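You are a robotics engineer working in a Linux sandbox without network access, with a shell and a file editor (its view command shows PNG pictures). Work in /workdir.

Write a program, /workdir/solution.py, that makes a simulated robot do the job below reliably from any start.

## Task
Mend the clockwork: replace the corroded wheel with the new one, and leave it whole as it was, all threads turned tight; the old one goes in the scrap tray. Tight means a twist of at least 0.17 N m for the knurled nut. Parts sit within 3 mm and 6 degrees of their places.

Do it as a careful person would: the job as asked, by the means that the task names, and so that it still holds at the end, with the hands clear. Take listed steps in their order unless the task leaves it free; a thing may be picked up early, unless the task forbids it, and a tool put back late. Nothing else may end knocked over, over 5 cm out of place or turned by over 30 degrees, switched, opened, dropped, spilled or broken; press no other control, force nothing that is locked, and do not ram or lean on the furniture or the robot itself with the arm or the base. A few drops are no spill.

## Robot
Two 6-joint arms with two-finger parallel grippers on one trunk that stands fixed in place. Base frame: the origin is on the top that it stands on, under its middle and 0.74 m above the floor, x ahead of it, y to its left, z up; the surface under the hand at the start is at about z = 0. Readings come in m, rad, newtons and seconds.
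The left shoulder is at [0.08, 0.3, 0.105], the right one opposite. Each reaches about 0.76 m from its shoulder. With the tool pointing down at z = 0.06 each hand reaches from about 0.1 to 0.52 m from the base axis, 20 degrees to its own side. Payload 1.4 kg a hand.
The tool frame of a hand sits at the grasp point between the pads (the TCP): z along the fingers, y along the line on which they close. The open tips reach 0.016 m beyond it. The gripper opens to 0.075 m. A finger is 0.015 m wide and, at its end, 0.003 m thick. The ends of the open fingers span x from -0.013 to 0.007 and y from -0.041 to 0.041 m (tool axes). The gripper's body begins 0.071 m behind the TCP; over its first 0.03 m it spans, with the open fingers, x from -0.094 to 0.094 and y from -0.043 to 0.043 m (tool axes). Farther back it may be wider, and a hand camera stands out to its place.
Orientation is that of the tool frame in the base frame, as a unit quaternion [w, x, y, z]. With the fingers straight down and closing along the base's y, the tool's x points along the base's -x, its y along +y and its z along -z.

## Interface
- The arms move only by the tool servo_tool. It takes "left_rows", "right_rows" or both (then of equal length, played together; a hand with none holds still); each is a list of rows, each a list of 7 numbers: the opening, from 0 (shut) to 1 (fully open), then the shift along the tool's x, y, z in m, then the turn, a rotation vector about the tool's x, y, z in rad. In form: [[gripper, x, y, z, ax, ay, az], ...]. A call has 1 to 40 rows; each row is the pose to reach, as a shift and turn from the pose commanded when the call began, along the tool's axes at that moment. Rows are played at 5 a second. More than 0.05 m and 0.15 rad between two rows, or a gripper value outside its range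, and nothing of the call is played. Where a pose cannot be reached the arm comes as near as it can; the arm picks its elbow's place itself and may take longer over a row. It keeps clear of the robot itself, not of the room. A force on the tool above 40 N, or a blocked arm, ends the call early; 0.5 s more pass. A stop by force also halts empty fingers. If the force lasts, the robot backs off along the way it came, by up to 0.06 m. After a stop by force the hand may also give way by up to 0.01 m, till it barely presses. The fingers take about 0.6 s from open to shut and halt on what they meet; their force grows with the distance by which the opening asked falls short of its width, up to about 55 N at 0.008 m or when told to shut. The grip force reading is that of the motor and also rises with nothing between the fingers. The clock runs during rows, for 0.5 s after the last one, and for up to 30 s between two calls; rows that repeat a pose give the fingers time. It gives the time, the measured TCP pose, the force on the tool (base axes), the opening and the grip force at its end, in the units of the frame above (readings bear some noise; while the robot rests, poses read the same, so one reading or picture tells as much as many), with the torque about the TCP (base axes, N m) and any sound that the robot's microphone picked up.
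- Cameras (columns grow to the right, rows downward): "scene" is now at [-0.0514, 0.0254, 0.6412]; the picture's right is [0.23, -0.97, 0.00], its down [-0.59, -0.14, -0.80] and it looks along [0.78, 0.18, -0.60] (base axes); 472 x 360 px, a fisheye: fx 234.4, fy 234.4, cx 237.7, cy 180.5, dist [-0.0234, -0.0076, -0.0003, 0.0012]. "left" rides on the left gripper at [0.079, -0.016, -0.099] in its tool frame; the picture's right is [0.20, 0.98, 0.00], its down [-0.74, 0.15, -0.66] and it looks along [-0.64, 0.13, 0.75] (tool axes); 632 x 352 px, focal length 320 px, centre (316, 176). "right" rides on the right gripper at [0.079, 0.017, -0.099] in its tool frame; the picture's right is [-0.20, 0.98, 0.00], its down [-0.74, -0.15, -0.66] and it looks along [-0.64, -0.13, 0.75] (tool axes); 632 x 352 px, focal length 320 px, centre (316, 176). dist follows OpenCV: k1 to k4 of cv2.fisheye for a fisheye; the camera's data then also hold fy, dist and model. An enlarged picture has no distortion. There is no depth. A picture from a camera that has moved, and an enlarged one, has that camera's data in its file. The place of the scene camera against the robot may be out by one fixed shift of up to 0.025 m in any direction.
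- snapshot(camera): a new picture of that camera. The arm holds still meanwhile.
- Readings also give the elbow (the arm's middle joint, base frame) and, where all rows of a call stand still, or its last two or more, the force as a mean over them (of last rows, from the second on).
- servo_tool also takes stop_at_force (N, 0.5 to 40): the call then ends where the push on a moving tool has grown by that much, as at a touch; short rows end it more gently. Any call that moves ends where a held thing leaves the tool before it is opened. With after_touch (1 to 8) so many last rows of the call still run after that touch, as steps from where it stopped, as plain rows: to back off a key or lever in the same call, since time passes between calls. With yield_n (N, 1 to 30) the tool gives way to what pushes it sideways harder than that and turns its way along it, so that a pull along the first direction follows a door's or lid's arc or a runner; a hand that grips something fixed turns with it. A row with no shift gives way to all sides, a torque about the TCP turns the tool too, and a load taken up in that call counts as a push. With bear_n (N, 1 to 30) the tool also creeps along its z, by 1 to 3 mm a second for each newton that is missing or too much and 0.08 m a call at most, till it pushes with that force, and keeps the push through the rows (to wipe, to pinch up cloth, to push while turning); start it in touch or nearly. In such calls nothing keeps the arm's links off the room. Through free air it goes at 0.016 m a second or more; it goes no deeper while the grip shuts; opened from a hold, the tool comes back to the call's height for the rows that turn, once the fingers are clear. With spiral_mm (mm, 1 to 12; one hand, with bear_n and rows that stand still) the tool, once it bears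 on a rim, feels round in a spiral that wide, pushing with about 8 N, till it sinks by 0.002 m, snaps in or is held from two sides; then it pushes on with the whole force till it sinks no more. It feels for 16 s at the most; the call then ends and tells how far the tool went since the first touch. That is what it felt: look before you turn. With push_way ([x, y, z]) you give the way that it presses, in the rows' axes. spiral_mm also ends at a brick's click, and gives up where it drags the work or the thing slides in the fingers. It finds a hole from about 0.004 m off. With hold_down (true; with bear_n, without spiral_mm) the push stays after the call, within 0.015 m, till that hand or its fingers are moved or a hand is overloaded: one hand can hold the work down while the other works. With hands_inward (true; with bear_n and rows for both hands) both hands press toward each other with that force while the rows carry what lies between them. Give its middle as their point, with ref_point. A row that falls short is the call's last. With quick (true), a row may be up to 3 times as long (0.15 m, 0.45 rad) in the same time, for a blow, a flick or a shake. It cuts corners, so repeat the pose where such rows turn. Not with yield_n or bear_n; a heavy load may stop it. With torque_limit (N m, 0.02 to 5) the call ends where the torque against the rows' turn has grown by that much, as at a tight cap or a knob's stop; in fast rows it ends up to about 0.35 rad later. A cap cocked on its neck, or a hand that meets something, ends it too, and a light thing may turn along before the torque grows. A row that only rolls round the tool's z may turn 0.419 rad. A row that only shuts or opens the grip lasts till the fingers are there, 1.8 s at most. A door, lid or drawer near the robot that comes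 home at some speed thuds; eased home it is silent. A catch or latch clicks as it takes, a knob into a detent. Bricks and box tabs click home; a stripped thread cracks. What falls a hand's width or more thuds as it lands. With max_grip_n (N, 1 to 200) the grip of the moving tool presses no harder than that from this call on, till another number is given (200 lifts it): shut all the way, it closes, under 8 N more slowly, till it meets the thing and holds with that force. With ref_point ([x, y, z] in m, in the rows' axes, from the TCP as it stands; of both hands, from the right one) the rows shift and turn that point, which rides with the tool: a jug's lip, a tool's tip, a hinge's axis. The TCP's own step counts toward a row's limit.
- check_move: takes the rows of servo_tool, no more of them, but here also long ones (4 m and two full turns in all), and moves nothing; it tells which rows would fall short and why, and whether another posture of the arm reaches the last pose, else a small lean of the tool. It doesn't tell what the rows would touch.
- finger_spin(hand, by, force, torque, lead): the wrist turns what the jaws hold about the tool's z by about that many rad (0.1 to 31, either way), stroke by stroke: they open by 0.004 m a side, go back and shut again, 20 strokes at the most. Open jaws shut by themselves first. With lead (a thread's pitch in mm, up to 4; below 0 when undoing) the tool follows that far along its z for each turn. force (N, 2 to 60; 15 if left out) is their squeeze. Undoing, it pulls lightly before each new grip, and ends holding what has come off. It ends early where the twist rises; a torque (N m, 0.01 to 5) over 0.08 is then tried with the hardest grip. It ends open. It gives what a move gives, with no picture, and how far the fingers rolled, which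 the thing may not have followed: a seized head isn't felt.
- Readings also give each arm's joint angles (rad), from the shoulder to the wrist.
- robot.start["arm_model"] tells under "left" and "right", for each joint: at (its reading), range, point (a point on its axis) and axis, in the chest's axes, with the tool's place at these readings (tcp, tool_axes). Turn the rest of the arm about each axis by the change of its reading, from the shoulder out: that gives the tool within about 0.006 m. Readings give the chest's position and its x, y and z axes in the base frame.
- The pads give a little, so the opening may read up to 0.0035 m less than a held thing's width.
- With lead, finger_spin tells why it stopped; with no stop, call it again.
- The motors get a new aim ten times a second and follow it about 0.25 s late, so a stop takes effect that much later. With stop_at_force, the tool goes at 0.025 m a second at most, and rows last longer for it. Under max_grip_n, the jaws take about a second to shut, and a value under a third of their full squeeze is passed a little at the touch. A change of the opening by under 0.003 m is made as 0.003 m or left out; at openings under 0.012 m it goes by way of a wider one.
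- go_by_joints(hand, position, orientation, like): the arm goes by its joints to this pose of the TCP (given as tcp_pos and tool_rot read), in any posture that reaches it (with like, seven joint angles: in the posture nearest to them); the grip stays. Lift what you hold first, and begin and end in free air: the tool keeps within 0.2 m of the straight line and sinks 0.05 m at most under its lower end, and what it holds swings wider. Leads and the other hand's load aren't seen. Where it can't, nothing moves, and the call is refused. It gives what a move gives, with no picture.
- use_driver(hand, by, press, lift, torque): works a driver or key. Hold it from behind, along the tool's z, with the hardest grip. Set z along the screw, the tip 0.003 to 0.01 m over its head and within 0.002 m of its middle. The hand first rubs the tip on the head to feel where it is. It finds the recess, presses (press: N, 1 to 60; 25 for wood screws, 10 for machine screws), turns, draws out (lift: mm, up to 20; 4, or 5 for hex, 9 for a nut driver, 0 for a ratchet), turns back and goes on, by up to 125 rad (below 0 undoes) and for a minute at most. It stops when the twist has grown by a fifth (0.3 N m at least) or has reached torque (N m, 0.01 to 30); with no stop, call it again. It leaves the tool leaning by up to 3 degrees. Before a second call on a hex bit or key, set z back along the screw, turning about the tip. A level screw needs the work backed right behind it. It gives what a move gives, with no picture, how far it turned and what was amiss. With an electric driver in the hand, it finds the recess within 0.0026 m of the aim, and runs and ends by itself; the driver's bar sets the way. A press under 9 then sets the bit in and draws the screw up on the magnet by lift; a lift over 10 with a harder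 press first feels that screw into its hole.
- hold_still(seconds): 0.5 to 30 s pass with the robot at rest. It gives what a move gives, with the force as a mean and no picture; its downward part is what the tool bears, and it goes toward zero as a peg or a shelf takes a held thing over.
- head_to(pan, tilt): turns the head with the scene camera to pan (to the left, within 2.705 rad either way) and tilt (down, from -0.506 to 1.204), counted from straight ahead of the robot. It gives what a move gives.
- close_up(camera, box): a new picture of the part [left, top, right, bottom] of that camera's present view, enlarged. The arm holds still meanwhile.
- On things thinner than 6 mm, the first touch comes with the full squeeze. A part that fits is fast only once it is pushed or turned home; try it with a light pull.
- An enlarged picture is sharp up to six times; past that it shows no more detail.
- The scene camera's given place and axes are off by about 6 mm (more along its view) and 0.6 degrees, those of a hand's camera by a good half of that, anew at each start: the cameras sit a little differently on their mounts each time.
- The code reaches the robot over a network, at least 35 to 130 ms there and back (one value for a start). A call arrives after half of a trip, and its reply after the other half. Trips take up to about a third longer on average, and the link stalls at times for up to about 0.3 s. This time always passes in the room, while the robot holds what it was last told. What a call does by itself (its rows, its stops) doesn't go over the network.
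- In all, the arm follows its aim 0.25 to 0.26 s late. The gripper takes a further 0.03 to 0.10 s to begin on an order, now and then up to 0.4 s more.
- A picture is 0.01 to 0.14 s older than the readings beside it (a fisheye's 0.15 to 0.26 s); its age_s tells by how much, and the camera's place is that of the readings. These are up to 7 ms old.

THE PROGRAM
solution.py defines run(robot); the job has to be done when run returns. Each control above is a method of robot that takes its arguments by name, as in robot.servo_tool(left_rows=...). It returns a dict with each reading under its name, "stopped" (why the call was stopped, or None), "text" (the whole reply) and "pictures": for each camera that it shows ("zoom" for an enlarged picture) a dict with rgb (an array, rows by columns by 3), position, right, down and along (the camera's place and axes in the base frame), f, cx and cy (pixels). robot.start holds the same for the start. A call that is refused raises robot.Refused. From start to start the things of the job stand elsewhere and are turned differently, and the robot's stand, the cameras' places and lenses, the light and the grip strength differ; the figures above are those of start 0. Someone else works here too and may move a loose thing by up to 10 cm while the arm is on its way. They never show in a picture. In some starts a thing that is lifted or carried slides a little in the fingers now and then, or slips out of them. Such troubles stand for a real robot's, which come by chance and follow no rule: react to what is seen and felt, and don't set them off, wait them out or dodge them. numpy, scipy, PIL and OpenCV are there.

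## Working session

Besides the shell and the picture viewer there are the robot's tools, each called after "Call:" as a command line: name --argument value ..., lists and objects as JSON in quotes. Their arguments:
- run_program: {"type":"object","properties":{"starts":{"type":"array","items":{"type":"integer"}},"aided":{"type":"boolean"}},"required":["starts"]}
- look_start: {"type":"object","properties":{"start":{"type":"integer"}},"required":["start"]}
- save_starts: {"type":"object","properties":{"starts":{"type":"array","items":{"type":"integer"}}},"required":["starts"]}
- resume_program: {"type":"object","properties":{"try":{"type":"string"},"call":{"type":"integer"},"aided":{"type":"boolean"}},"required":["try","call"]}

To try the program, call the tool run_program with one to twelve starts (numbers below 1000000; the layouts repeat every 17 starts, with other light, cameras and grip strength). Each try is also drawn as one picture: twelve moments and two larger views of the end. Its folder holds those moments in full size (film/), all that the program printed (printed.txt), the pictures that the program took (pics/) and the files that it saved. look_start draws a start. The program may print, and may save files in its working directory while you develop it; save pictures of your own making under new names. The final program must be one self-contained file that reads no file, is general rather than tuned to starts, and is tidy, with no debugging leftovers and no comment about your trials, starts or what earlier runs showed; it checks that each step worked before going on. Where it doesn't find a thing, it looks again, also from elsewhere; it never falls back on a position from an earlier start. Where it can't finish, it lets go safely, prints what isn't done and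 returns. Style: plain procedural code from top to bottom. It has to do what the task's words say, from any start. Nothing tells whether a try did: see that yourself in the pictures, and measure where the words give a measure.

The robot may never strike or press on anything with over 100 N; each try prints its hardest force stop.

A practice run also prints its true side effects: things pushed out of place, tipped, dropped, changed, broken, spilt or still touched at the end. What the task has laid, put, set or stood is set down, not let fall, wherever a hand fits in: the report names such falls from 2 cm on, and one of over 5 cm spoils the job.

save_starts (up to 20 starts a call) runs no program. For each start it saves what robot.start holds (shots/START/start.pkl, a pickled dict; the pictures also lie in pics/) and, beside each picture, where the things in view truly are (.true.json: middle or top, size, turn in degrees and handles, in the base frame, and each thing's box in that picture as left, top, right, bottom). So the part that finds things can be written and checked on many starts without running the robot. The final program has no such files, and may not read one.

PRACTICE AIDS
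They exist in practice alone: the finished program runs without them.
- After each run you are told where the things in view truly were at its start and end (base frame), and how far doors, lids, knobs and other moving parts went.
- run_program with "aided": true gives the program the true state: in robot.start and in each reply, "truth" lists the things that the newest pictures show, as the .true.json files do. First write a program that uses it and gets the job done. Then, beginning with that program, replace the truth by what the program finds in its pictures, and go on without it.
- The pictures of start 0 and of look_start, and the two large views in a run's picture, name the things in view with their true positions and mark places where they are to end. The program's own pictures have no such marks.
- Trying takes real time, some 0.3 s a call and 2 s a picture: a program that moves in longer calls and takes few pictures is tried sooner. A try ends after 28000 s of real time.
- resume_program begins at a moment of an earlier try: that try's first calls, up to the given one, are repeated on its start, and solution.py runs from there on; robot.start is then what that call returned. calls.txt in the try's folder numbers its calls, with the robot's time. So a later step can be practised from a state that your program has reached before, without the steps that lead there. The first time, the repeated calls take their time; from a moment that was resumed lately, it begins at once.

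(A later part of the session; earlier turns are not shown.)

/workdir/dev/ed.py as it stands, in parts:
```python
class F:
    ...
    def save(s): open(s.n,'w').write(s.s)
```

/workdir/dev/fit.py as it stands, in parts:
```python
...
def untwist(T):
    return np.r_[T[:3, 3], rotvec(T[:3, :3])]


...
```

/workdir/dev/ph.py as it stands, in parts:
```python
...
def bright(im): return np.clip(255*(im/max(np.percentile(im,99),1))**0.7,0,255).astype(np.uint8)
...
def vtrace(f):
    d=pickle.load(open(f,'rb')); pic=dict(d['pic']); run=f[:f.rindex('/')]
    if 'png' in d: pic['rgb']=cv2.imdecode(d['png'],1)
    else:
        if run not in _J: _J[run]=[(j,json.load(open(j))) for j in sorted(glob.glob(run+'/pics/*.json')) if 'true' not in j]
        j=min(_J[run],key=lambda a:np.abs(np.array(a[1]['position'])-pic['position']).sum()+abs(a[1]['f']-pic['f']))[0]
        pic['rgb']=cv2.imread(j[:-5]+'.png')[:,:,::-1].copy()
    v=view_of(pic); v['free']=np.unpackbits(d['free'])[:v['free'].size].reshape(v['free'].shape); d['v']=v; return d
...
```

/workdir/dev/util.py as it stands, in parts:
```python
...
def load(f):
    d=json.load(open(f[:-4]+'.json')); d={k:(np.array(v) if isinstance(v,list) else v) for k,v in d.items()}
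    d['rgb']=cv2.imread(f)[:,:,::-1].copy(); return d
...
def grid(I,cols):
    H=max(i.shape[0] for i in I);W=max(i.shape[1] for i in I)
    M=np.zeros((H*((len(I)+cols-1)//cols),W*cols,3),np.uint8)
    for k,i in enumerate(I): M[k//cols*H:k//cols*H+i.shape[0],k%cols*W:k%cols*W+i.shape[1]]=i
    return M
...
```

```bash
cd /workdir/runs; ls | tail -30; for s in 35 36; do echo == $s; d=$(ls -d 019*start$s); grep -n -E "MISHAP|STOPPED|search|=====|GAVE" $d/trace.txt | cut -c1-260 | tail -40; done
```

```text
009_start7
010_start7
011_start7
012_start17
012_start19
013_start22
013_start23
013_start24
013_start25
013_start26
013_start28
013_start29
013_start30
013_start32
013_start33
014_start24
015_start24
016_start34
016_start36
016_start47
017_start47
018_start47
019_start34
019_start35
019_start36
019_start37
019_start38
019_start39
019_start40
019_start47
== 35
3:[14 9s] search new wheel [ 0.1876 -0.0167  0.0021  0.0047 -0.0066  0.9159] stand [ 0.3571  0.1474  0.      0.      0.     -1.5056] tray [0.4382 0.3891]
4:[14 9s] ===== take_off first nut
33:[52 95s] ===== take_off second nut
61:[88 177s] ===== take_off bridge
73:[110 196s] ===== take_off escape wheel
85:[131 215s] ===== take_off third wheel
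97:[151 233s] ===== throw_out old wheel
110:[174 253s] ===== put_back new wheel
118:[188 267s] STOPPED servo_tool stopped in row 3 (left hand): the held thing left the tool; the commanded pose is now the measured one
120:[188 267s] MISHAP new wheel the arm was stopped
126:[203 274s] search new wheel None stand [ 0.3588  0.1479  0.      0.      0.     -1.5058] tray [0.4392 0.3904]
132:[216 281s] search new wheel None stand [ 0.3583  0.1477  0.      0.      0.     -1.5057] tray [0.4392 0.3904]
133:[216 281s] MISHAP new wheel it is nowhere to be seen
139:[229 288s] search new wheel None stand [ 0.3587  0.1479  0.      0.      0.     -1.5057] tray [0.4392 0.3896]
145:[242 295s] search new wheel None stand [ 0.3583  0.1477  0.      0.      0.     -1.5059] tray [0.4392 0.3904]
146:[242 295s] MISHAP new wheel it is nowhere to be seen
152:[255 302s] search new wheel None stand [ 0.3587  0.1479  0.      0.      0.     -1.5058] tray [0.4392 0.3904]
158:[268 309s] search new wheel None stand [ 0.3584  0.1477  0.      0.      0.     -1.5057] tray [0.4392 0.3904]
159:[268 309s] MISHAP new wheel it is nowhere to be seen
165:[281 316s] search new wheel [ 0.2737  0.0102  0.0043  0.0149 -0.0041  0.1917] stand [ 0.3588  0.1479  0.      0.      0.     -1.5058] tray [0.4392 0.3904]
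168:[283 326s] MISHAP new wheel it is not where it was
174:[297 334s] search new wheel None stand [ 0.3583  0.1477  0.      0.      0.     -1.5058] tray [0.4392 0.3904]
180:[310 340s] search new wheel None stand [ 0.3587  0.1479  0.      0.      0.     -1.5057] tray [0.4392 0.3904]
181:[310 340s] MISHAP new wheel it is nowhere to be seen
== 36
4:[15 9s] search new wheel [ 0.08   -0.1621  0.0011 -0.0013 -0.0015  1.1941] stand [ 0.3841  0.1117  0.      0.      0.     -0.8055] tray [0.4424 0.4312]
5:[15 9s] ===== take_off first nut
33:[49 91s] ===== take_off second nut
64:[83 173s] MISHAP second nut the arm fell short
69:[92 180s] ===== take_off bridge
80:[112 198s] ===== take_off escape wheel
92:[132 216s] ===== take_off third wheel
104:[154 236s] ===== throw_out old wheel
117:[178 256s] ===== put_back new wheel
120:[181 263s] MISHAP new wheel the arm fell short
123:[192 270s] search new wheel [ 0.08   -0.1621  0.0007 -0.0016 -0.0015  1.1942] stand [ 0.3836  0.1115  0.      0.      0.     -0.8065] tray [0.4412 0.4298]
126:[194 280s] MISHAP new wheel the arm fell short
129:[205 287s] search new wheel [ 0.08   -0.1621  0.0009 -0.001  -0.0022  1.1942] stand [ 0.3838  0.1116  0.      0.      0.     -0.8068] tray [0.4418 0.4309]
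134:[210 300s] MISHAP new wheel it found no way there; nothing moved
137:[222 308s] search new wheel [ 0.08   -0.1621  0.0008 -0.0013 -0.0016  1.1942] stand [ 0.3837  0.1115  0.      0.      0.     -0.8069] tray [0.4415 0.4308]
140:[224 318s] MISHAP new wheel the arm fell short
143:[235 325s] search new wheel [ 0.08   -0.1621  0.0007 -0.0016 -0.0012  1.1941] stand [ 0.3837  0.1116  0.      0.      0.     -0.8069] tray [0.4417 0.4304]
147:[238 336s] MISHAP new wheel it found no way there; nothing moved
150:[250 344s] search new wheel [ 0.08   -0.1621  0.0008 -0.0019 -0.0011  1.194 ] stand [ 0.3838  0.1116  0.      0.      0.     -0.8069] tray [0.4417 0.4308]
155:[255 357s] MISHAP new wheel it found no way there; nothing moved
```

```bash
cd /workdir/dev; cat ph.py util.py mont.py t_scene.py; cat /workdir/shots/0/*.true.json | head -80; ls /workdir/shots /workdir/shots/0
```

```text
import pickle,json,glob,time,sys
exec(''.join(open('/workdir/dev/'+f).read() for f in 'vis.py fit.py shapes.py arm.py scene.py plan.py'.split()))
from util import load,grid,save,dots
np.set_printoptions(precision=4,suppress=True,linewidth=170)
def photo(n,run='014_start24'):
    d=pickle.load(open(f'/workdir/runs/{run}/p{n:03d}.pkl','rb')); pic=dict(d['pic']); pic['rgb']=cv2.imread(f'/workdir/runs/{run}/p{n:03d}.png')[:,:,::-1].copy()
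    v=view_of(pic); v['free']=np.unpackbits(d['free'])[:v['free'].size].reshape(v['free'].shape); d['v']=v; return d
def bright(im): return np.clip(255*(im/max(np.percentile(im,99),1))**0.7,0,255).astype(np.uint8)
def rect(v,T,z,R=0.036,n=360):
    g=np.linspace(-R,R,n); P=np.dstack([*np.meshgrid(g,-g),np.full((n,n),z)])
    u=pixels(v,apply(T,P)).astype(np.float32); return cv2.remap(v['rgb'],u[...,0],u[...,1],cv2.INTER_CUBIC)
_J={}
def vtrace(f):
    d=pickle.load(open(f,'rb')); pic=dict(d['pic']); run=f[:f.rindex('/')]
    if 'png' in d: pic['rgb']=cv2.imdecode(d['png'],1)
    else:
        if run not in _J: _J[run]=[(j,json.load(open(j))) for j in sorted(glob.glob(run+'/pics/*.json')) if 'true' not in j]
        j=min(_J[run],key=lambda a:np.abs(np.array(a[1]['position'])-pic['position']).sum()+abs(a[1]['f']-pic['f']))[0]
        pic['rgb']=cv2.imread(j[:-5]+'.png')[:,:,::-1].copy()
    v=view_of(pic); v['free']=np.unpackbits(d['free'])[:v['free'].size].reshape(v['free'].shape); d['v']=v; return d
NEW={'nut 1':'first nut','nut 2':'second nut','old':'old wheel','new':'new wheel','third':'third wheel','escape':'escape wheel'}
def nm(n): return NEW.get(n,n)
def show(v,parts,T,others=()):
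    im=bright(v['rgb']); E=seen_edges(v,parts,T,others); dots(im,pixels(v,apply(T,E[:,:3])),(255,0,0)); return im
def mm(D): return (untwist(D)*[1e3,1e3,1e3,57.3,57.3,57.3]).round(1)
import json,cv2,numpy as np,pickle,glob
np.set_printoptions(precision=4,suppress=True,linewidth=150)
def load(f):
    d=json.load(open(f[:-4]+'.json')); d={k:(np.array(v) if isinstance(v,list) else v) for k,v in d.items()}
    d['rgb']=cv2.imread(f)[:,:,::-1].copy(); return d
def dots(im,u,col,sc=1):
    for p in u:
        if abs(p).max()<5000: cv2.circle(im,tuple(np.round(((p+0.5)*sc-0.5)*16).astype(int)),12,col,-1,cv2.LINE_AA,4)
def grid(I,cols):
    H=max(i.shape[0] for i in I);W=max(i.shape[1] for i in I)
    M=np.zeros((H*((len(I)+cols-1)//cols),W*cols,3),np.uint8)
    for k,i in enumerate(I): M[k//cols*H:k//cols*H+i.shape[0],k%cols*W:k%cols*W+i.shape[1]]=i
    return M
def save(name,im): cv2.imwrite('/workdir/pics/'+name+'.png',im[:,:,::-1])
import sys,cv2,numpy as np,glob
# mont.py out cols scale files...
out,cols,sc=sys.argv[1],int(sys.argv[2]),float(sys.argv[3])
I=[]
for f in sys.argv[4:]:
    im=cv2.imread(f); im=cv2.resize(im,None,fx=sc,fy=sc,interpolation=cv2.INTER_AREA if sc<1 else cv2.INTER_CUBIC)
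    cv2.putText(im,f.split('/')[-1][:-4],(3,12),0,0.45,(0,255,255),1); I.append(im)
H=max(i.shape[0] for i in I);W=max(i.shape[1] for i in I)
M=np.zeros((H*((len(I)+cols-1)//cols),W*cols,3),np.uint8)
for k,i in enumerate(I): M[k//cols*H:k//cols*H+i.shape[0],k%cols*W:k%cols*W+i.shape[1]]=i
cv2.imwrite('/workdir/pics/'+out+'.png',M); print(M.shape)
import pickle,json,glob,time,sys
exec(open('vis.py').read()+open('fit.py').read()+open('shapes.py').read()+open('arm.py').read()+open('scene.py').read())
from util import load,grid,save
def surveys():
    for d in sorted(glob.glob('/workdir/runs/01[23]_start*')):
        s=int(d.split('start')[1]); T={}
        for f in glob.glob(f'/workdir/shots/{s%17}/pics/*.true.json'):
            for t in json.load(open(f))['things']: T.setdefault(t['name'],t)
        yield s,[view_of(load(f)) for f in sorted(glob.glob(d+'/pics/*zoom.png'))],T
if __name__=='__main__':
    I=[]
    E=np.vstack([oblong(0.0996, 0.0495, 0.0267, 16, 8), oblong(0.11, 0.0599, 0.0217, 12, 6), oblong(0.0997,0.0117,0.085,12,1), ring(0.026,0.0975,n=20)])
    Ew=np.vstack([ring(0.0293,0.003,n=40)])
    for s,V,T in surveys():
        t=time.time(); p=scan(V,E,np.arange(0,np.pi,0.04),2); t1=time.time()-t
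        w=scan(V,Ew,[0],4); tr=find_tray(V); b=bare_table(V)
        c=T['movement stand']; e=np.array(p[0][:2])-c['centre'][:2]
        print(s,'stand',(e*1000).round(), ((np.degrees(p[0][2])-c['yaw']+90)%180-90).round(1), '%.2f %.2f'%(p[0][3],p[1][3]), 'tray',None if tr is None else ((tr-T['scrap tray']['centre'][:2])*1000).round(),
           'wheel',[(int(np.hypot(*(np.array(q[:2])-T['new wheel']['centre'][:2]))*1000),round(float(q[3]),2)) for q in w],'%.1f %.1f'%(t1,time.time()-t))
        im=top_view(V,0.0); im[b]=im[b]//2+np.uint8([0,70,0]); im=im[::-1,::-1].copy(); cv2.putText(im,str(s),(3,14),0,.5,(255,255,0),1); I.append(cv2.resize(im,None,fx=.5,fy=.5,interpolation=cv2.INTER_AREA))
    save('m',grid(I,3))
/workdir/shots:
0
1
10
11
12
13
14
15
16
2
3
4
5
6
7
8
9

/workdir/shots/0:
pics
start.pklcat: '/workdir/shots/0/*.true.json': No such file or directory
```

```bash
cd /workdir/runs/019_start35; sed -n 110,132p trace.txt | cut -c1-220; sed -n 160,169p trace.txt | cut -c1-220; python3 ../../dev/mont.py m 3 1 v052.jpg v053.jpg v054.jpg v055.jpg v056.jpg v057.jpg
```

```text
[174 253s] ===== put_back new wheel
[174 253s] take new wheel left [-0.002   0.      0.0295 -0.     -3.1416 -0.    ]
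[177 258s] v048 new wheel  s 0.95 n 251 d [-2.  -3.4  0.3] [0.1 0.8 0.2]
[179 260s] v049 new wheel  s 0.89 n 249 d [-0.6 -0.1 -0.3] [ 0.1 -0.1 -0. ]
[181 261s] v050 new wheel  s 0.89 n 230 d [ 0.1  0.2 -0.4] [0.  0.  0.1]
[183 262s] v051 new wheel  s 0.84 n 205 d [-0.3 -0.2  0.1] [-0.1 -0.1  0.1]
[185 264s] shut on new wheel left stand-frame [ 154.6 -179.7   30.2] lag [-0.8  0.7  0.7] tilt [-0.2 -0. ] q6 -0.01 F [ 0.5 -1.   0.5] M [0.05 0.02 0.01] w 0.0125
[187 266s] v052 new wheel  s 0.86 n 173 d [0.5 0.7 0.2] [-0.  -0.2 -0.2]
[188 267s] STOPPED servo_tool stopped in row 3 (left hand): the held thing left the tool; the commanded pose is now the measured one
[188 267s] servo_tool heard: thud | stopped in row 3 (left hand): the held thing left the tool; the commanded pose is now the measured one
[188 267s] MISHAP new wheel the arm was stopped
[199 274s] v053 head stand  s 0.69 n 576 d [-0.1  0.4 -1. ] [ -0.6   0.3 179.8]
[200 274s] v054 new wheel  s 0.39 n 249 d [-3.6 -0.2  6.3] [ 0.7  0.4 10.8]
[201 274s] v055 new wheel  s 0.24 n 249 d [ 0.4 -2.4 -1.1] [ 3.1 -3.9 13.8]
[202 274s] v056 new wheel  s 0.18 n 248 d [ 0.9 -0.5  1.5] [ 0.  -4.9 47. ]
[203 274s] v057 new wheel  s 0.20 n 251 d [-0.4 -1.5  6.3] [-0.8 -1.9 88.1]
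[203 274s] search new wheel None stand [ 0.3588  0.1479  0.      0.      0.     -1.5058] tray [0.4392 0.3904]
[212 281s] v058 head stand  s 0.67 n 576 d [-0.3  0.9  0.4] [ -0.7   0.3 179.8]
[213 281s] v059 new wheel  s 0.38 n 249 d [-3.8 -0.2  6.2] [ 0.7  0.4 10.8]
[214 281s] v060 new wheel  s 0.24 n 249 d [-1.2 -0.2  2.8] [ 3.6 -3.  13.8]
[215 281s] v061 new wheel  s 0.16 n 254 d [-3.4 -1.6  2.6] [  6.5 -18.4  49.5]
[216 281s] v062 new wheel  s 0.22 n 252 d [-0.7  0.6  2.8] [-3.5 -4.1 37.8]
[216 281s] search new wheel None stand [ 0.3583  0.1477  0.      0.      0.     -1.5057] tray [0.4392 0.3904]
[277 316s] v083 head stand  s 0.69 n 576 d [-0.1  0.5 -0.2] [ -0.6   0.3 179.8]
[278 316s] v084 new wheel  s 0.50 n 249 d [-2.3 -0.2  4.3] [ 0.9 -0.2 11. ]
[279 316s] v085 new wheel  s 0.25 n 250 d [-1.8  0.9  5.4] [ 3.3 -4.1 15.5]
[280 316s] v086 new wheel  s 0.19 n 248 d [-0.7 -2.4  5.4] [ 4.1 -4.2 61.6]
[281 316s] v087 new wheel  s 0.22 n 249 d [-1.5 -1.9  6.6] [-6.7 -2.5 66.8]
[281 316s] search new wheel [ 0.2737  0.0102  0.0043  0.0149 -0.0041  0.1917] stand [ 0.3588  0.1479  0.      0.      0.     -1.5058] tray [0.4392 0.3904]
[281 316s] take new wheel left [-0.002   0.      0.0295 -0.     -3.1416 -0.    ]
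[283 326s] v088 new wheel  s 0.39 n 251 d [-2.3 -2.6  1.5] [-1.4  0.5 -0.1]
[283 326s] MISHAP new wheel it is not where it was
[293 334s] v089 head stand  s 0.68 n 576 d [-0.3  0.9  0.3] [ -0.6   0.3 179.8]
(944, 1896, 3)
```

View /workdir/pics/m.png

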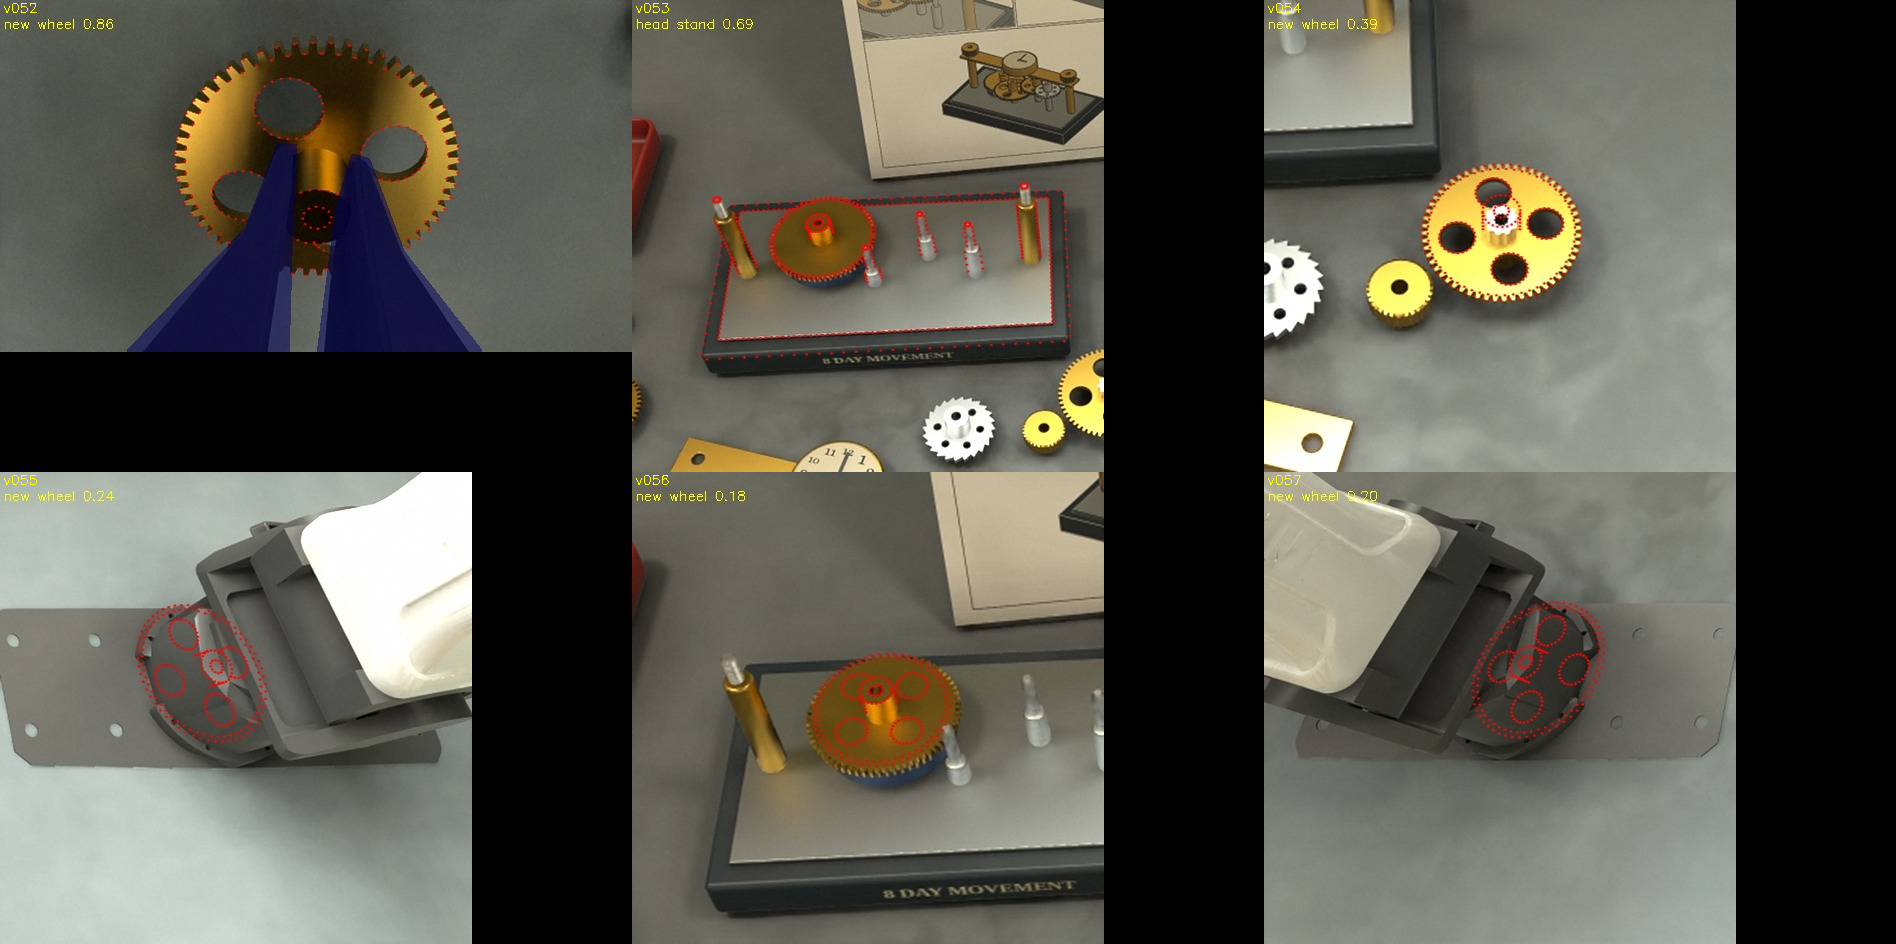

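```bash
cd /workdir/runs/019_start35; ls; cat printed.txt | tail -20; python3 - <<'E'
import sys; sys.path.insert(0,'/workdir/dev')
from ph import *
I=[]
for n in (48,88,54):
    d=vtrace('/workdir/runs/019_start35/v%03d.pkl'%n); I.append(cv2.resize(bright(d['v']['rgb']),None,fx=1.5,fy=1.5,interpolation=cv2.INTER_CUBIC))
save('m',grid(I,2))
E
```

```text
calls.txt
ck_110_s3.pkl
ck_131_s4.pkl
ck_14_s0.pkl
ck_151_s5.pkl
ck_174_s6.pkl
ck_52_s1.pkl
ck_88_s2.pkl
film
film.png
log.pkl
pics
printed.txt
solution.py
trace.txt
tray.jpg
v001.jpg
v001.pkl
v002.jpg
v002.pkl
v003.jpg
v003.pkl
v004.jpg
v004.pkl
v005.jpg
v005.pkl
v006.jpg
v006.pkl
v007.jpg
v007.pkl
v008.jpg
v008.pkl
v009.jpg
v009.pkl
v010.jpg
v010.pkl
v011.jpg
v011.pkl
v012.jpg
v012.pkl
v013.jpg
v013.pkl
v014.jpg
v014.pkl
v015.jpg
v015.pkl
v016.jpg
v016.pkl
v017.jpg
v017.pkl
v018.jpg
v018.pkl
v019.jpg
v019.pkl
v020.jpg
v020.pkl
v021.jpg
v021.pkl
v022.jpg
v022.pkl
v023.jpg
v023.pkl
v024.jpg
v024.pkl
v025.jpg
v025.pkl
v026.jpg
v026.pkl
v027.jpg
v027.pkl
v028.jpg
v028.pkl
v029.jpg
v029.pkl
v030.jpg
v030.pkl
v031.jpg
v031.pkl
v032.jpg
v032.pkl
v033.jpg
v033.pkl
v034.jpg
v034.pkl
v035.jpg
v035.pkl
v036.jpg
v036.pkl
v037.jpg
v037.pkl
v038.jpg
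v038.pkl
v039.jpg
v039.pkl
v040.jpg
v040.pkl
v041.jpg
v041.pkl
v042.jpg
v042.pkl
v043.jpg
v043.pkl
v044.jpg
v044.pkl
v045.jpg
v045.pkl
v046.jpg
v046.pkl
v047.jpg
v047.pkl
v048.jpg
v048.pkl
v049.jpg
v049.pkl
v050.jpg
v050.pkl
v051.jpg
v051.pkl
v052.jpg
v052.pkl
v053.jpg
v053.pkl
v054.jpg
v054.pkl
v055.jpg
v055.pkl
v056.jpg
v056.pkl
v057.jpg
v057.pkl
v058.jpg
v058.pkl
v059.jpg
v059.pkl
v060.jpg
v060.pkl
v061.jpg
v061.pkl
v062.jpg
v062.pkl
v063.jpg
v063.pkl
v064.jpg
v064.pkl
v065.jpg
v065.pkl
v066.jpg
v066.pkl
v067.jpg
v067.pkl
v068.jpg
v068.pkl
v069.jpg
v069.pkl
v070.jpg
v070.pkl
v071.jpg
v071.pkl
v072.jpg
v072.pkl
v073.jpg
v073.pkl
v074.jpg
v074.pkl
v075.jpg
v075.pkl
v076.jpg
v076.pkl
v077.jpg
v077.pkl
v078.jpg
v078.pkl
v079.jpg
v079.pkl
v080.jpg
v080.pkl
v081.jpg
v081.pkl
v082.jpg
v082.pkl
v083.jpg
v083.pkl
v084.jpg
v084.pkl
v085.jpg
v085.pkl
v086.jpg
v086.pkl
v087.jpg
v087.pkl
v088.jpg
v088.pkl
v089.jpg
v089.pkl
v090.jpg
v090.pkl
v091.jpg
v091.pkl
v092.jpg
v092.pkl
v093.jpg
v093.pkl
v094.jpg
v094.pkl
v095.jpg
v095.pkl
v096.jpg
v096.pkl
v097.jpg
v097.pkl
v098.jpg
v098.pkl
new wheel: the arm was stopped
new wheel: it is nowhere to be seen
new wheel: it is nowhere to be seen
new wheel: it is nowhere to be seen
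new wheel: it is not where it was
new wheel: it is nowhere to be seen
GAVE UP new wheel
```

View /workdir/pics/m.png

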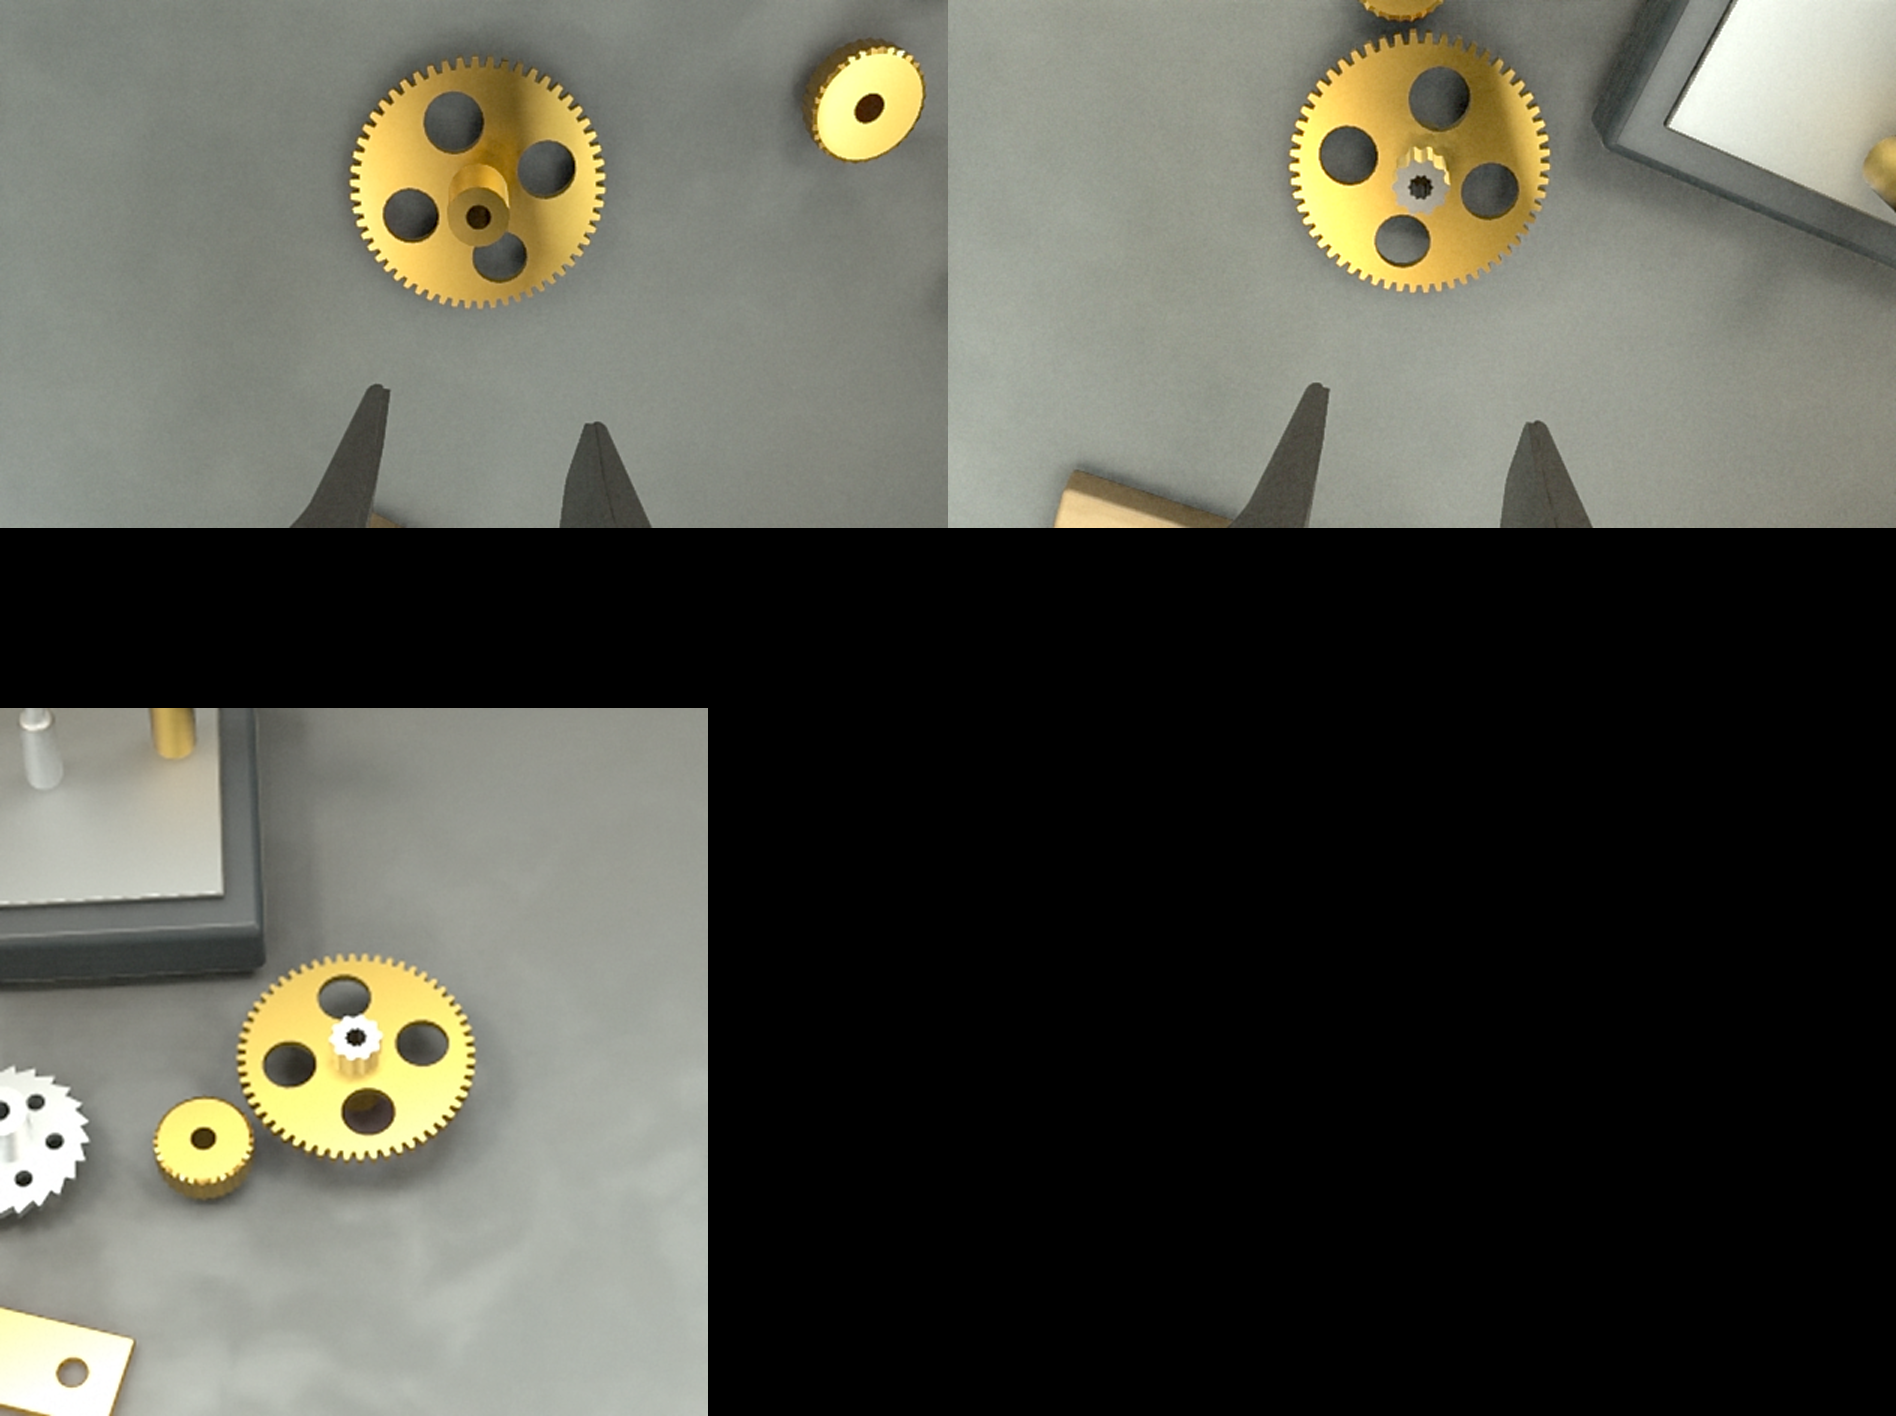

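```bash
cd /workdir/runs/019_start36; sed -n 58,66p trace.txt | cut -c1-420; sed -n 117,135p trace.txt | cut -c1-520
```

```text
[78 169s] pull left stand-frame [ 85.9  -5.7 120.4] lag [-1.6  0.5 -0.1] tilt [13.7  9.5] q6 1.23 F [-6.6  5.1 -4.2] M [-0.05  0.   -0.07] w 0.0237
[79 169s] v020 stand left s 0.61 n 661 d [-1.1 -0.9 -0.5] [-0.4  0.2 -0. ]
[80 169s] v021 second nut  s 0.70 n 58 d [ 0.3 -0.2  6. ] [ 1.  -0.2 -0. ]
[80 169s] nut [ 0.1 -0.3 15.8]
[81 171s] shut on second nut left stand-frame [ 87.   -4.6 121.1] lag [-1.5  0.6  0.2] tilt [14.1  9.6] q6 1.23 F [-1.8  1.6 -0.8] M [-0.05  0.02  0.03] w 0.0237
[82 172s] servo_tool left hand out of reach, approached as far as the arm can: row 3 (row 3: joint 4 at its end (1 is at the shoulder); short by 0.008 m and 0.0 rad)
[83 173s] MISHAP second nut the arm fell short
[86 175s] v022 second nut  s 0.81 n 58 d [ 0.1 -0.4  0.6] [ 0.9 -0.3  0.2]
[88 178s] down left stand-frame [  -0.6 -124.4   22.4] lag [-0.5 -1.   6.6] tilt [16.5 -1.1] q6 0.81 F [-0.3 -0.4  4.8] M [ 0.   -0.03  0.01] w 0.0237
[178 256s] ===== put_back new wheel
[178 256s] take new wheel left [-0.002   0.      0.0295 -0.     -3.1416 -0.    ]
[180 262s] servo_tool left hand out of reach, approached as far as the arm can: row 20 (row 20: the arm would meet the other arm; short by 0.022 m and 0.07 rad)
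[181 263s] MISHAP new wheel the arm fell short
[191 270s] v048 head stand  s 0.65 n 587 d [-0.1  1.8  0.4] [  -0.1   -0.1 -179.1]
[192 270s] v049 new wheel  s 0.91 n 253 d [-0.8  0.3  0.7] [-0.1 -0.1 68.4]
[192 270s] search new wheel [ 0.08   -0.1621  0.0007 -0.0016 -0.0015  1.1942] stand [ 0.3836  0.1115  0.      0.      0.     -0.8065] tray [0.4412 0.4298]
[192 270s] take new wheel left [-0.002   0.      0.0295 -0.     -3.1416 -0.    ]
[193 279s] servo_tool left hand out of reach, approached as far as the arm can: row 26 (row 26: the arm would meet the other arm; short by 0.004 m and 0.0 rad)
[194 280s] MISHAP new wheel the arm fell short
[204 287s] v050 head stand  s 0.66 n 587 d [-0.2  1.6 -0.2] [  -0.1   -0.1 -179.2]
[205 287s] v051 new wheel  s 0.91 n 253 d [-0.8  0.3  0.9] [-0.1 -0.1 68.4]
[205 287s] search new wheel [ 0.08   -0.1621  0.0009 -0.001  -0.0022  1.1942] stand [ 0.3838  0.1116  0.      0.      0.     -0.8068] tray [0.4418 0.4309]
[205 287s] take new wheel left [-0.002   0.      0.0295 -0.     -3.1416 -0.    ]
[207 296s] v052 new wheel  s 0.84 n 245 d [-5.8 -2.2  5.9] [0.2 0.7 0.2]
[209 298s] v053 new wheel  s 0.86 n 248 d [0.9 0.2 0. ] [ 0.1  0.1 -0. ]
[210 300s] servo_tool left hand out of reach, approached as far as the arm can: row 1 (row 1: the arm would meet the robot's body; short by 0.003 m and 0.0 rad)
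[210 300s] MISHAP new wheel it found no way there; nothing moved
[221 308s] v054 head stand  s 0.65 n 587 d [-0.2  1.6  0.1] [  -0.1   -0.1 -179.2]
```

```bash
cd /workdir/runs/019_start40; grep -n -E "MISHAP|STOPPED|search|=====|GAVE" trace.txt | cut -c1-200; sed -n '/take_off bridge/,/take_off escape/p' trace.txt | cut -c1-260
```

```text
5:[16 9s] search new wheel [ 0.1808 -0.2366  0.0025 -0.1514 -0.188   0.4192] stand [ 0.3028 -0.0132  0.      0.      0.     -1.4323] tray [0.4504 0.2848]
6:[16 9s] ===== take_off first nut
36:[53 100s] ===== take_off second nut
65:[90 183s] ===== take_off bridge
73:[107 198s] STOPPED servo_tool stopped in row 3 (right hand): the force on the tool passed its limit at 40 N (the readings are from after the stop); the commanded pose is now the measured one
75:[107 198s] MISHAP bridge the arm was stopped
82:[120 205s] search bridge [ 0.166  -0.0535 -0.     -0.0173 -0.0068  1.7493] stand [ 0.3036 -0.0132  0.      0.      0.     -1.429 ] tray [0.4504 0.2848]
83:[120 205s] ===== take_off escape wheel
110:[141 229s] ===== take_off third wheel
134:[160 247s] ===== throw_out old wheel
167:[186 275s] ===== put_back new wheel
222:[231 307s] ===== put_back third wheel
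279:[278 343s] ===== put_back escape wheel
330:[319 374s] ===== put_back bridge
383:[357 410s] ===== put_back first nut
475:[428 511s] STOPPED servo_tool stopped in row 18 (left hand): the torque grew by the amount asked; the commanded pose is now the measured one
494:[437 517s] ===== put_back second nut
595:[516 632s] STOPPED servo_tool stopped in row 20 (right hand): the torque grew by the amount asked; the commanded pose is now the measured one
618:[527 642s] MISHAP second nut the arm fell short
631:[539 651s] STOPPED servo_tool stopped in row 2 (right hand): the torque grew by the amount asked; the commanded pose is now the measured one
[90 183s] ===== take_off bridge
[90 183s] take bridge right [-0.002   0.      0.0225  2.2214 -2.2214 -0.    ]
[93 186s] v027 stand right s 0.69 n 674 d [0.4 1.9 0.7] [-0.1  0.1  0. ]
[95 187s] v028 stand right s 0.67 n 646 d [1.2 1.  0. ] [ 0.  -0.1 -0.1]
[97 189s] v029 stand right s 0.66 n 657 d [ 0.  -0.2 -0.1] [-0.1  0.   0. ]
[100 192s] shut on bridge right stand-frame [  0.6  -1.3 105.4] lag [-0.8  0.7 -1.5] tilt [-0.2  0. ] q6 0.58 F [-1.1 -1.5  0. ] M [ 0.05 -0.04 -0.04] w 0.0528
[102 193s] v030 bridge  s 0.81 n 161 d [0.9 0.2 0.1] [0.4 0.2 0.1]
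[105 195s] v031 bridge  s 0.78 n 161 d [0.4 0.  0.2] [-0.6  0.2  0.2]
[107 198s] STOPPED servo_tool stopped in row 3 (right hand): the force on the tool passed its limit at 40 N (the readings are from after the stop); the commanded pose is now the measured one
[107 198s] servo_tool stops so far: 1, the hardest at 40 N | stopped in row 3 (right hand): the force on the tool passed its limit at 40 N (the readings are from after the stop); the commanded pose is now the measured one
[107 198s] MISHAP bridge the arm was stopped
[108 199s] servo_tool stops so far: 1, the hardest at 40 N
[109 200s] servo_tool stops so far: 1, the hardest at 40 N
[110 204s] servo_tool stops so far: 1, the hardest at 40 N
[111 205s] head_to stops so far: 1, the hardest at 40 N
[119 205s] v032 head stand  s 0.70 n 1070 d [-1.   1.4 -0.4] [ -0.1   0.3 179.6]
[120 205s] v033 bridge  s 0.81 n 183 d [ 0.3  1.2 -0. ] [-0.8  0.5 -0.6]
[120 205s] search bridge [ 0.166  -0.0535 -0.     -0.0173 -0.0068  1.7493] stand [ 0.3036 -0.0132  0.      0.      0.     -1.429 ] tray [0.4504 0.2848]
[120 205s] ===== take_off escape wheel
```

```bash
cd /workdir/runs/019_start40; python3 - <<'E'
import sys; sys.path.insert(0,'/workdir/dev')
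from ph import *
L=pickle.load(open('log.pkl','rb'))
for n,name,k,r,t in L[102:110]:
    print(n,name,{a:(len(b) if 'rows' in a else b) for a,b in k.items() if a!='box'})
    if 'right_rows' in k: print('   last row',np.round(k['right_rows'][-1],4))
    if 'right_tcp_pos' in r: print('   ',r['time_s'],r['right_tcp_pos'],r['right_tool_rot'],r['right_wrist_force'],r['right_moment'],r['right_grip_width'],r['right_joint angles'])
d=vtrace('/workdir/runs/019_start40/v031.pkl'); print(d['ARM']['right']['error'], {k:untwist(v) for k,v in d['WORLD']['loose'].items()})
I=[bright(d['v']['rgb']), bright(vtrace('/workdir/runs/019_start40/v033.pkl')['v']['rgb']), bright(vtrace('/workdir/runs/019_start40/v032.pkl')['v']['rgb'])]
save('m',grid(I,3))
E
ls film; grep -n "^10[3-9]" calls.txt | cut -c1-200
```

```text
103 servo_tool {'right_rows': 1}
   last row [ 0.      0.0003  0.0007 -0.0101 -0.0021  0.0044  0.0038]
    193.8 [0.299, -0.0138, 0.14] [0.001, -0.112, 0.994, 0.02] [-1.1, -1.4, -2.3] [0.03, -0.01, -0.06] 0.0528 [0.798, 0.534, 0.0, 1.086, 1.494, 1.541, 0.574]
104 servo_tool {'right_rows': 4, 'quick': True}
   last row [ 0.      0.1456 -0.0021 -0.0018  0.0019  0.0179 -0.0417]
    195.3 [0.1587, -0.0477, 0.14] [-0.006, -0.129, 0.991, 0.017] [1.5, 3.7, -0.4] [-0.05, -0.02, -0.04] 0.0528 [1.063, 0.084, 0.0, 1.681, 1.356, 1.541, 0.803]
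105 snapshot {'camera': 'right'}
106 servo_tool {'right_rows': 4}
   last row [ 0.     -0.0013 -0.0026  0.1012  0.0051 -0.0091  0.0033]
    196.8 [0.1587, -0.0462, 0.0409] [-0.003, -0.13, 0.991, 0.018] [0.9, 1.1, -0.2] [-0.05, 0.04, -0.01] 0.0528 [1.066, 0.141, 0.0, 2.016, 0.958, 1.545, 0.806]
107 servo_tool {'right_rows': 3}
   last row [ 0.     -0.0001 -0.0006  0.0201  0.0001 -0.0001 -0.    ]
    198.1 [0.1576, -0.0463, 0.0345] [-0.005, -0.13, 0.991, 0.021] [1.0, 1.5, 1.4] [-0.03, -0.04, -0.01] 0.049 [1.065, 0.147, 0.0, 2.039, 0.93, 1.536, 0.803]
108 servo_tool {'right_rows': 1}
   last row [0.8133 0.     0.     0.     0.     0.     0.    ]
    199.2 [0.1577, -0.046, 0.0347] [-0.006, -0.131, 0.991, 0.022] [0.3, -0.7, -0.1] [0.02, 0.01, 0.02] 0.061 [1.065, 0.147, 0.0, 2.037, 0.93, 1.536, 0.803]
109 servo_tool {'right_rows': 4}
   last row [ 0.8133  0.001   0.0042 -0.1077 -0.0022  0.0018 -0.002 ]
    200.5 [0.1571, -0.0474, 0.1407] [-0.008, -0.132, 0.991, 0.019] [-0.9, -3.8, -2.3] [0.03, 0.0, 0.01] 0.061 [1.065, 0.082, 0.0, 1.682, 1.356, 1.536, 0.801]
110 servo_tool {'right_rows': 16, 'quick': True}
   last row [ 0.8133  0.187  -0.4167 -0.0316  0.0373 -0.0842  1.5734]
    204.3 [0.0873, -0.5, 0.1556] [0.022, 0.609, 0.793, -0.003] [0.9, 1.5, -0.6] [-0.04, 0.0, -0.06] 0.061 [-1.431, -0.126, 0.0, 1.817, 1.417, 1.545, -0.12]
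[ 0.0064 -0.0066  0.0158  0.0196  0.0276  0.0941  0.0075  0.0027  0.0001] {'tray': array([0.4504, 0.2848, 0.004 , 0.    , 0.    , 0.    ]), 'new wheel': array([ 0.1808, -0.2366,  0.0025, -0.1514, -0.188 ,  0.4192]), 'first nut': array([ 0.2873,  0.1496,  0.0014,  0.0136,  0.0052, -2.4321]), 'second nut': array([ 0.3572, -0.1847,  0.0012, -0.0046, -0.0077,  2.5598])}
00_0s.png
01_20s.png
02_56s.png
03_78s.png
04_116s.png
05_160s.png
06_217s.png
07_271s.png
08_374s.png
09_465s.png
10_603s.png
11_666s.png
103:103 193.8 s servo_tool
104:104 195.3 s servo_tool
105:105 195.3 s snapshot
106:106 196.8 s servo_tool
107:107 198.1 s servo_tool
108:108 199.2 s servo_tool
109:109 200.5 s servo_tool
```

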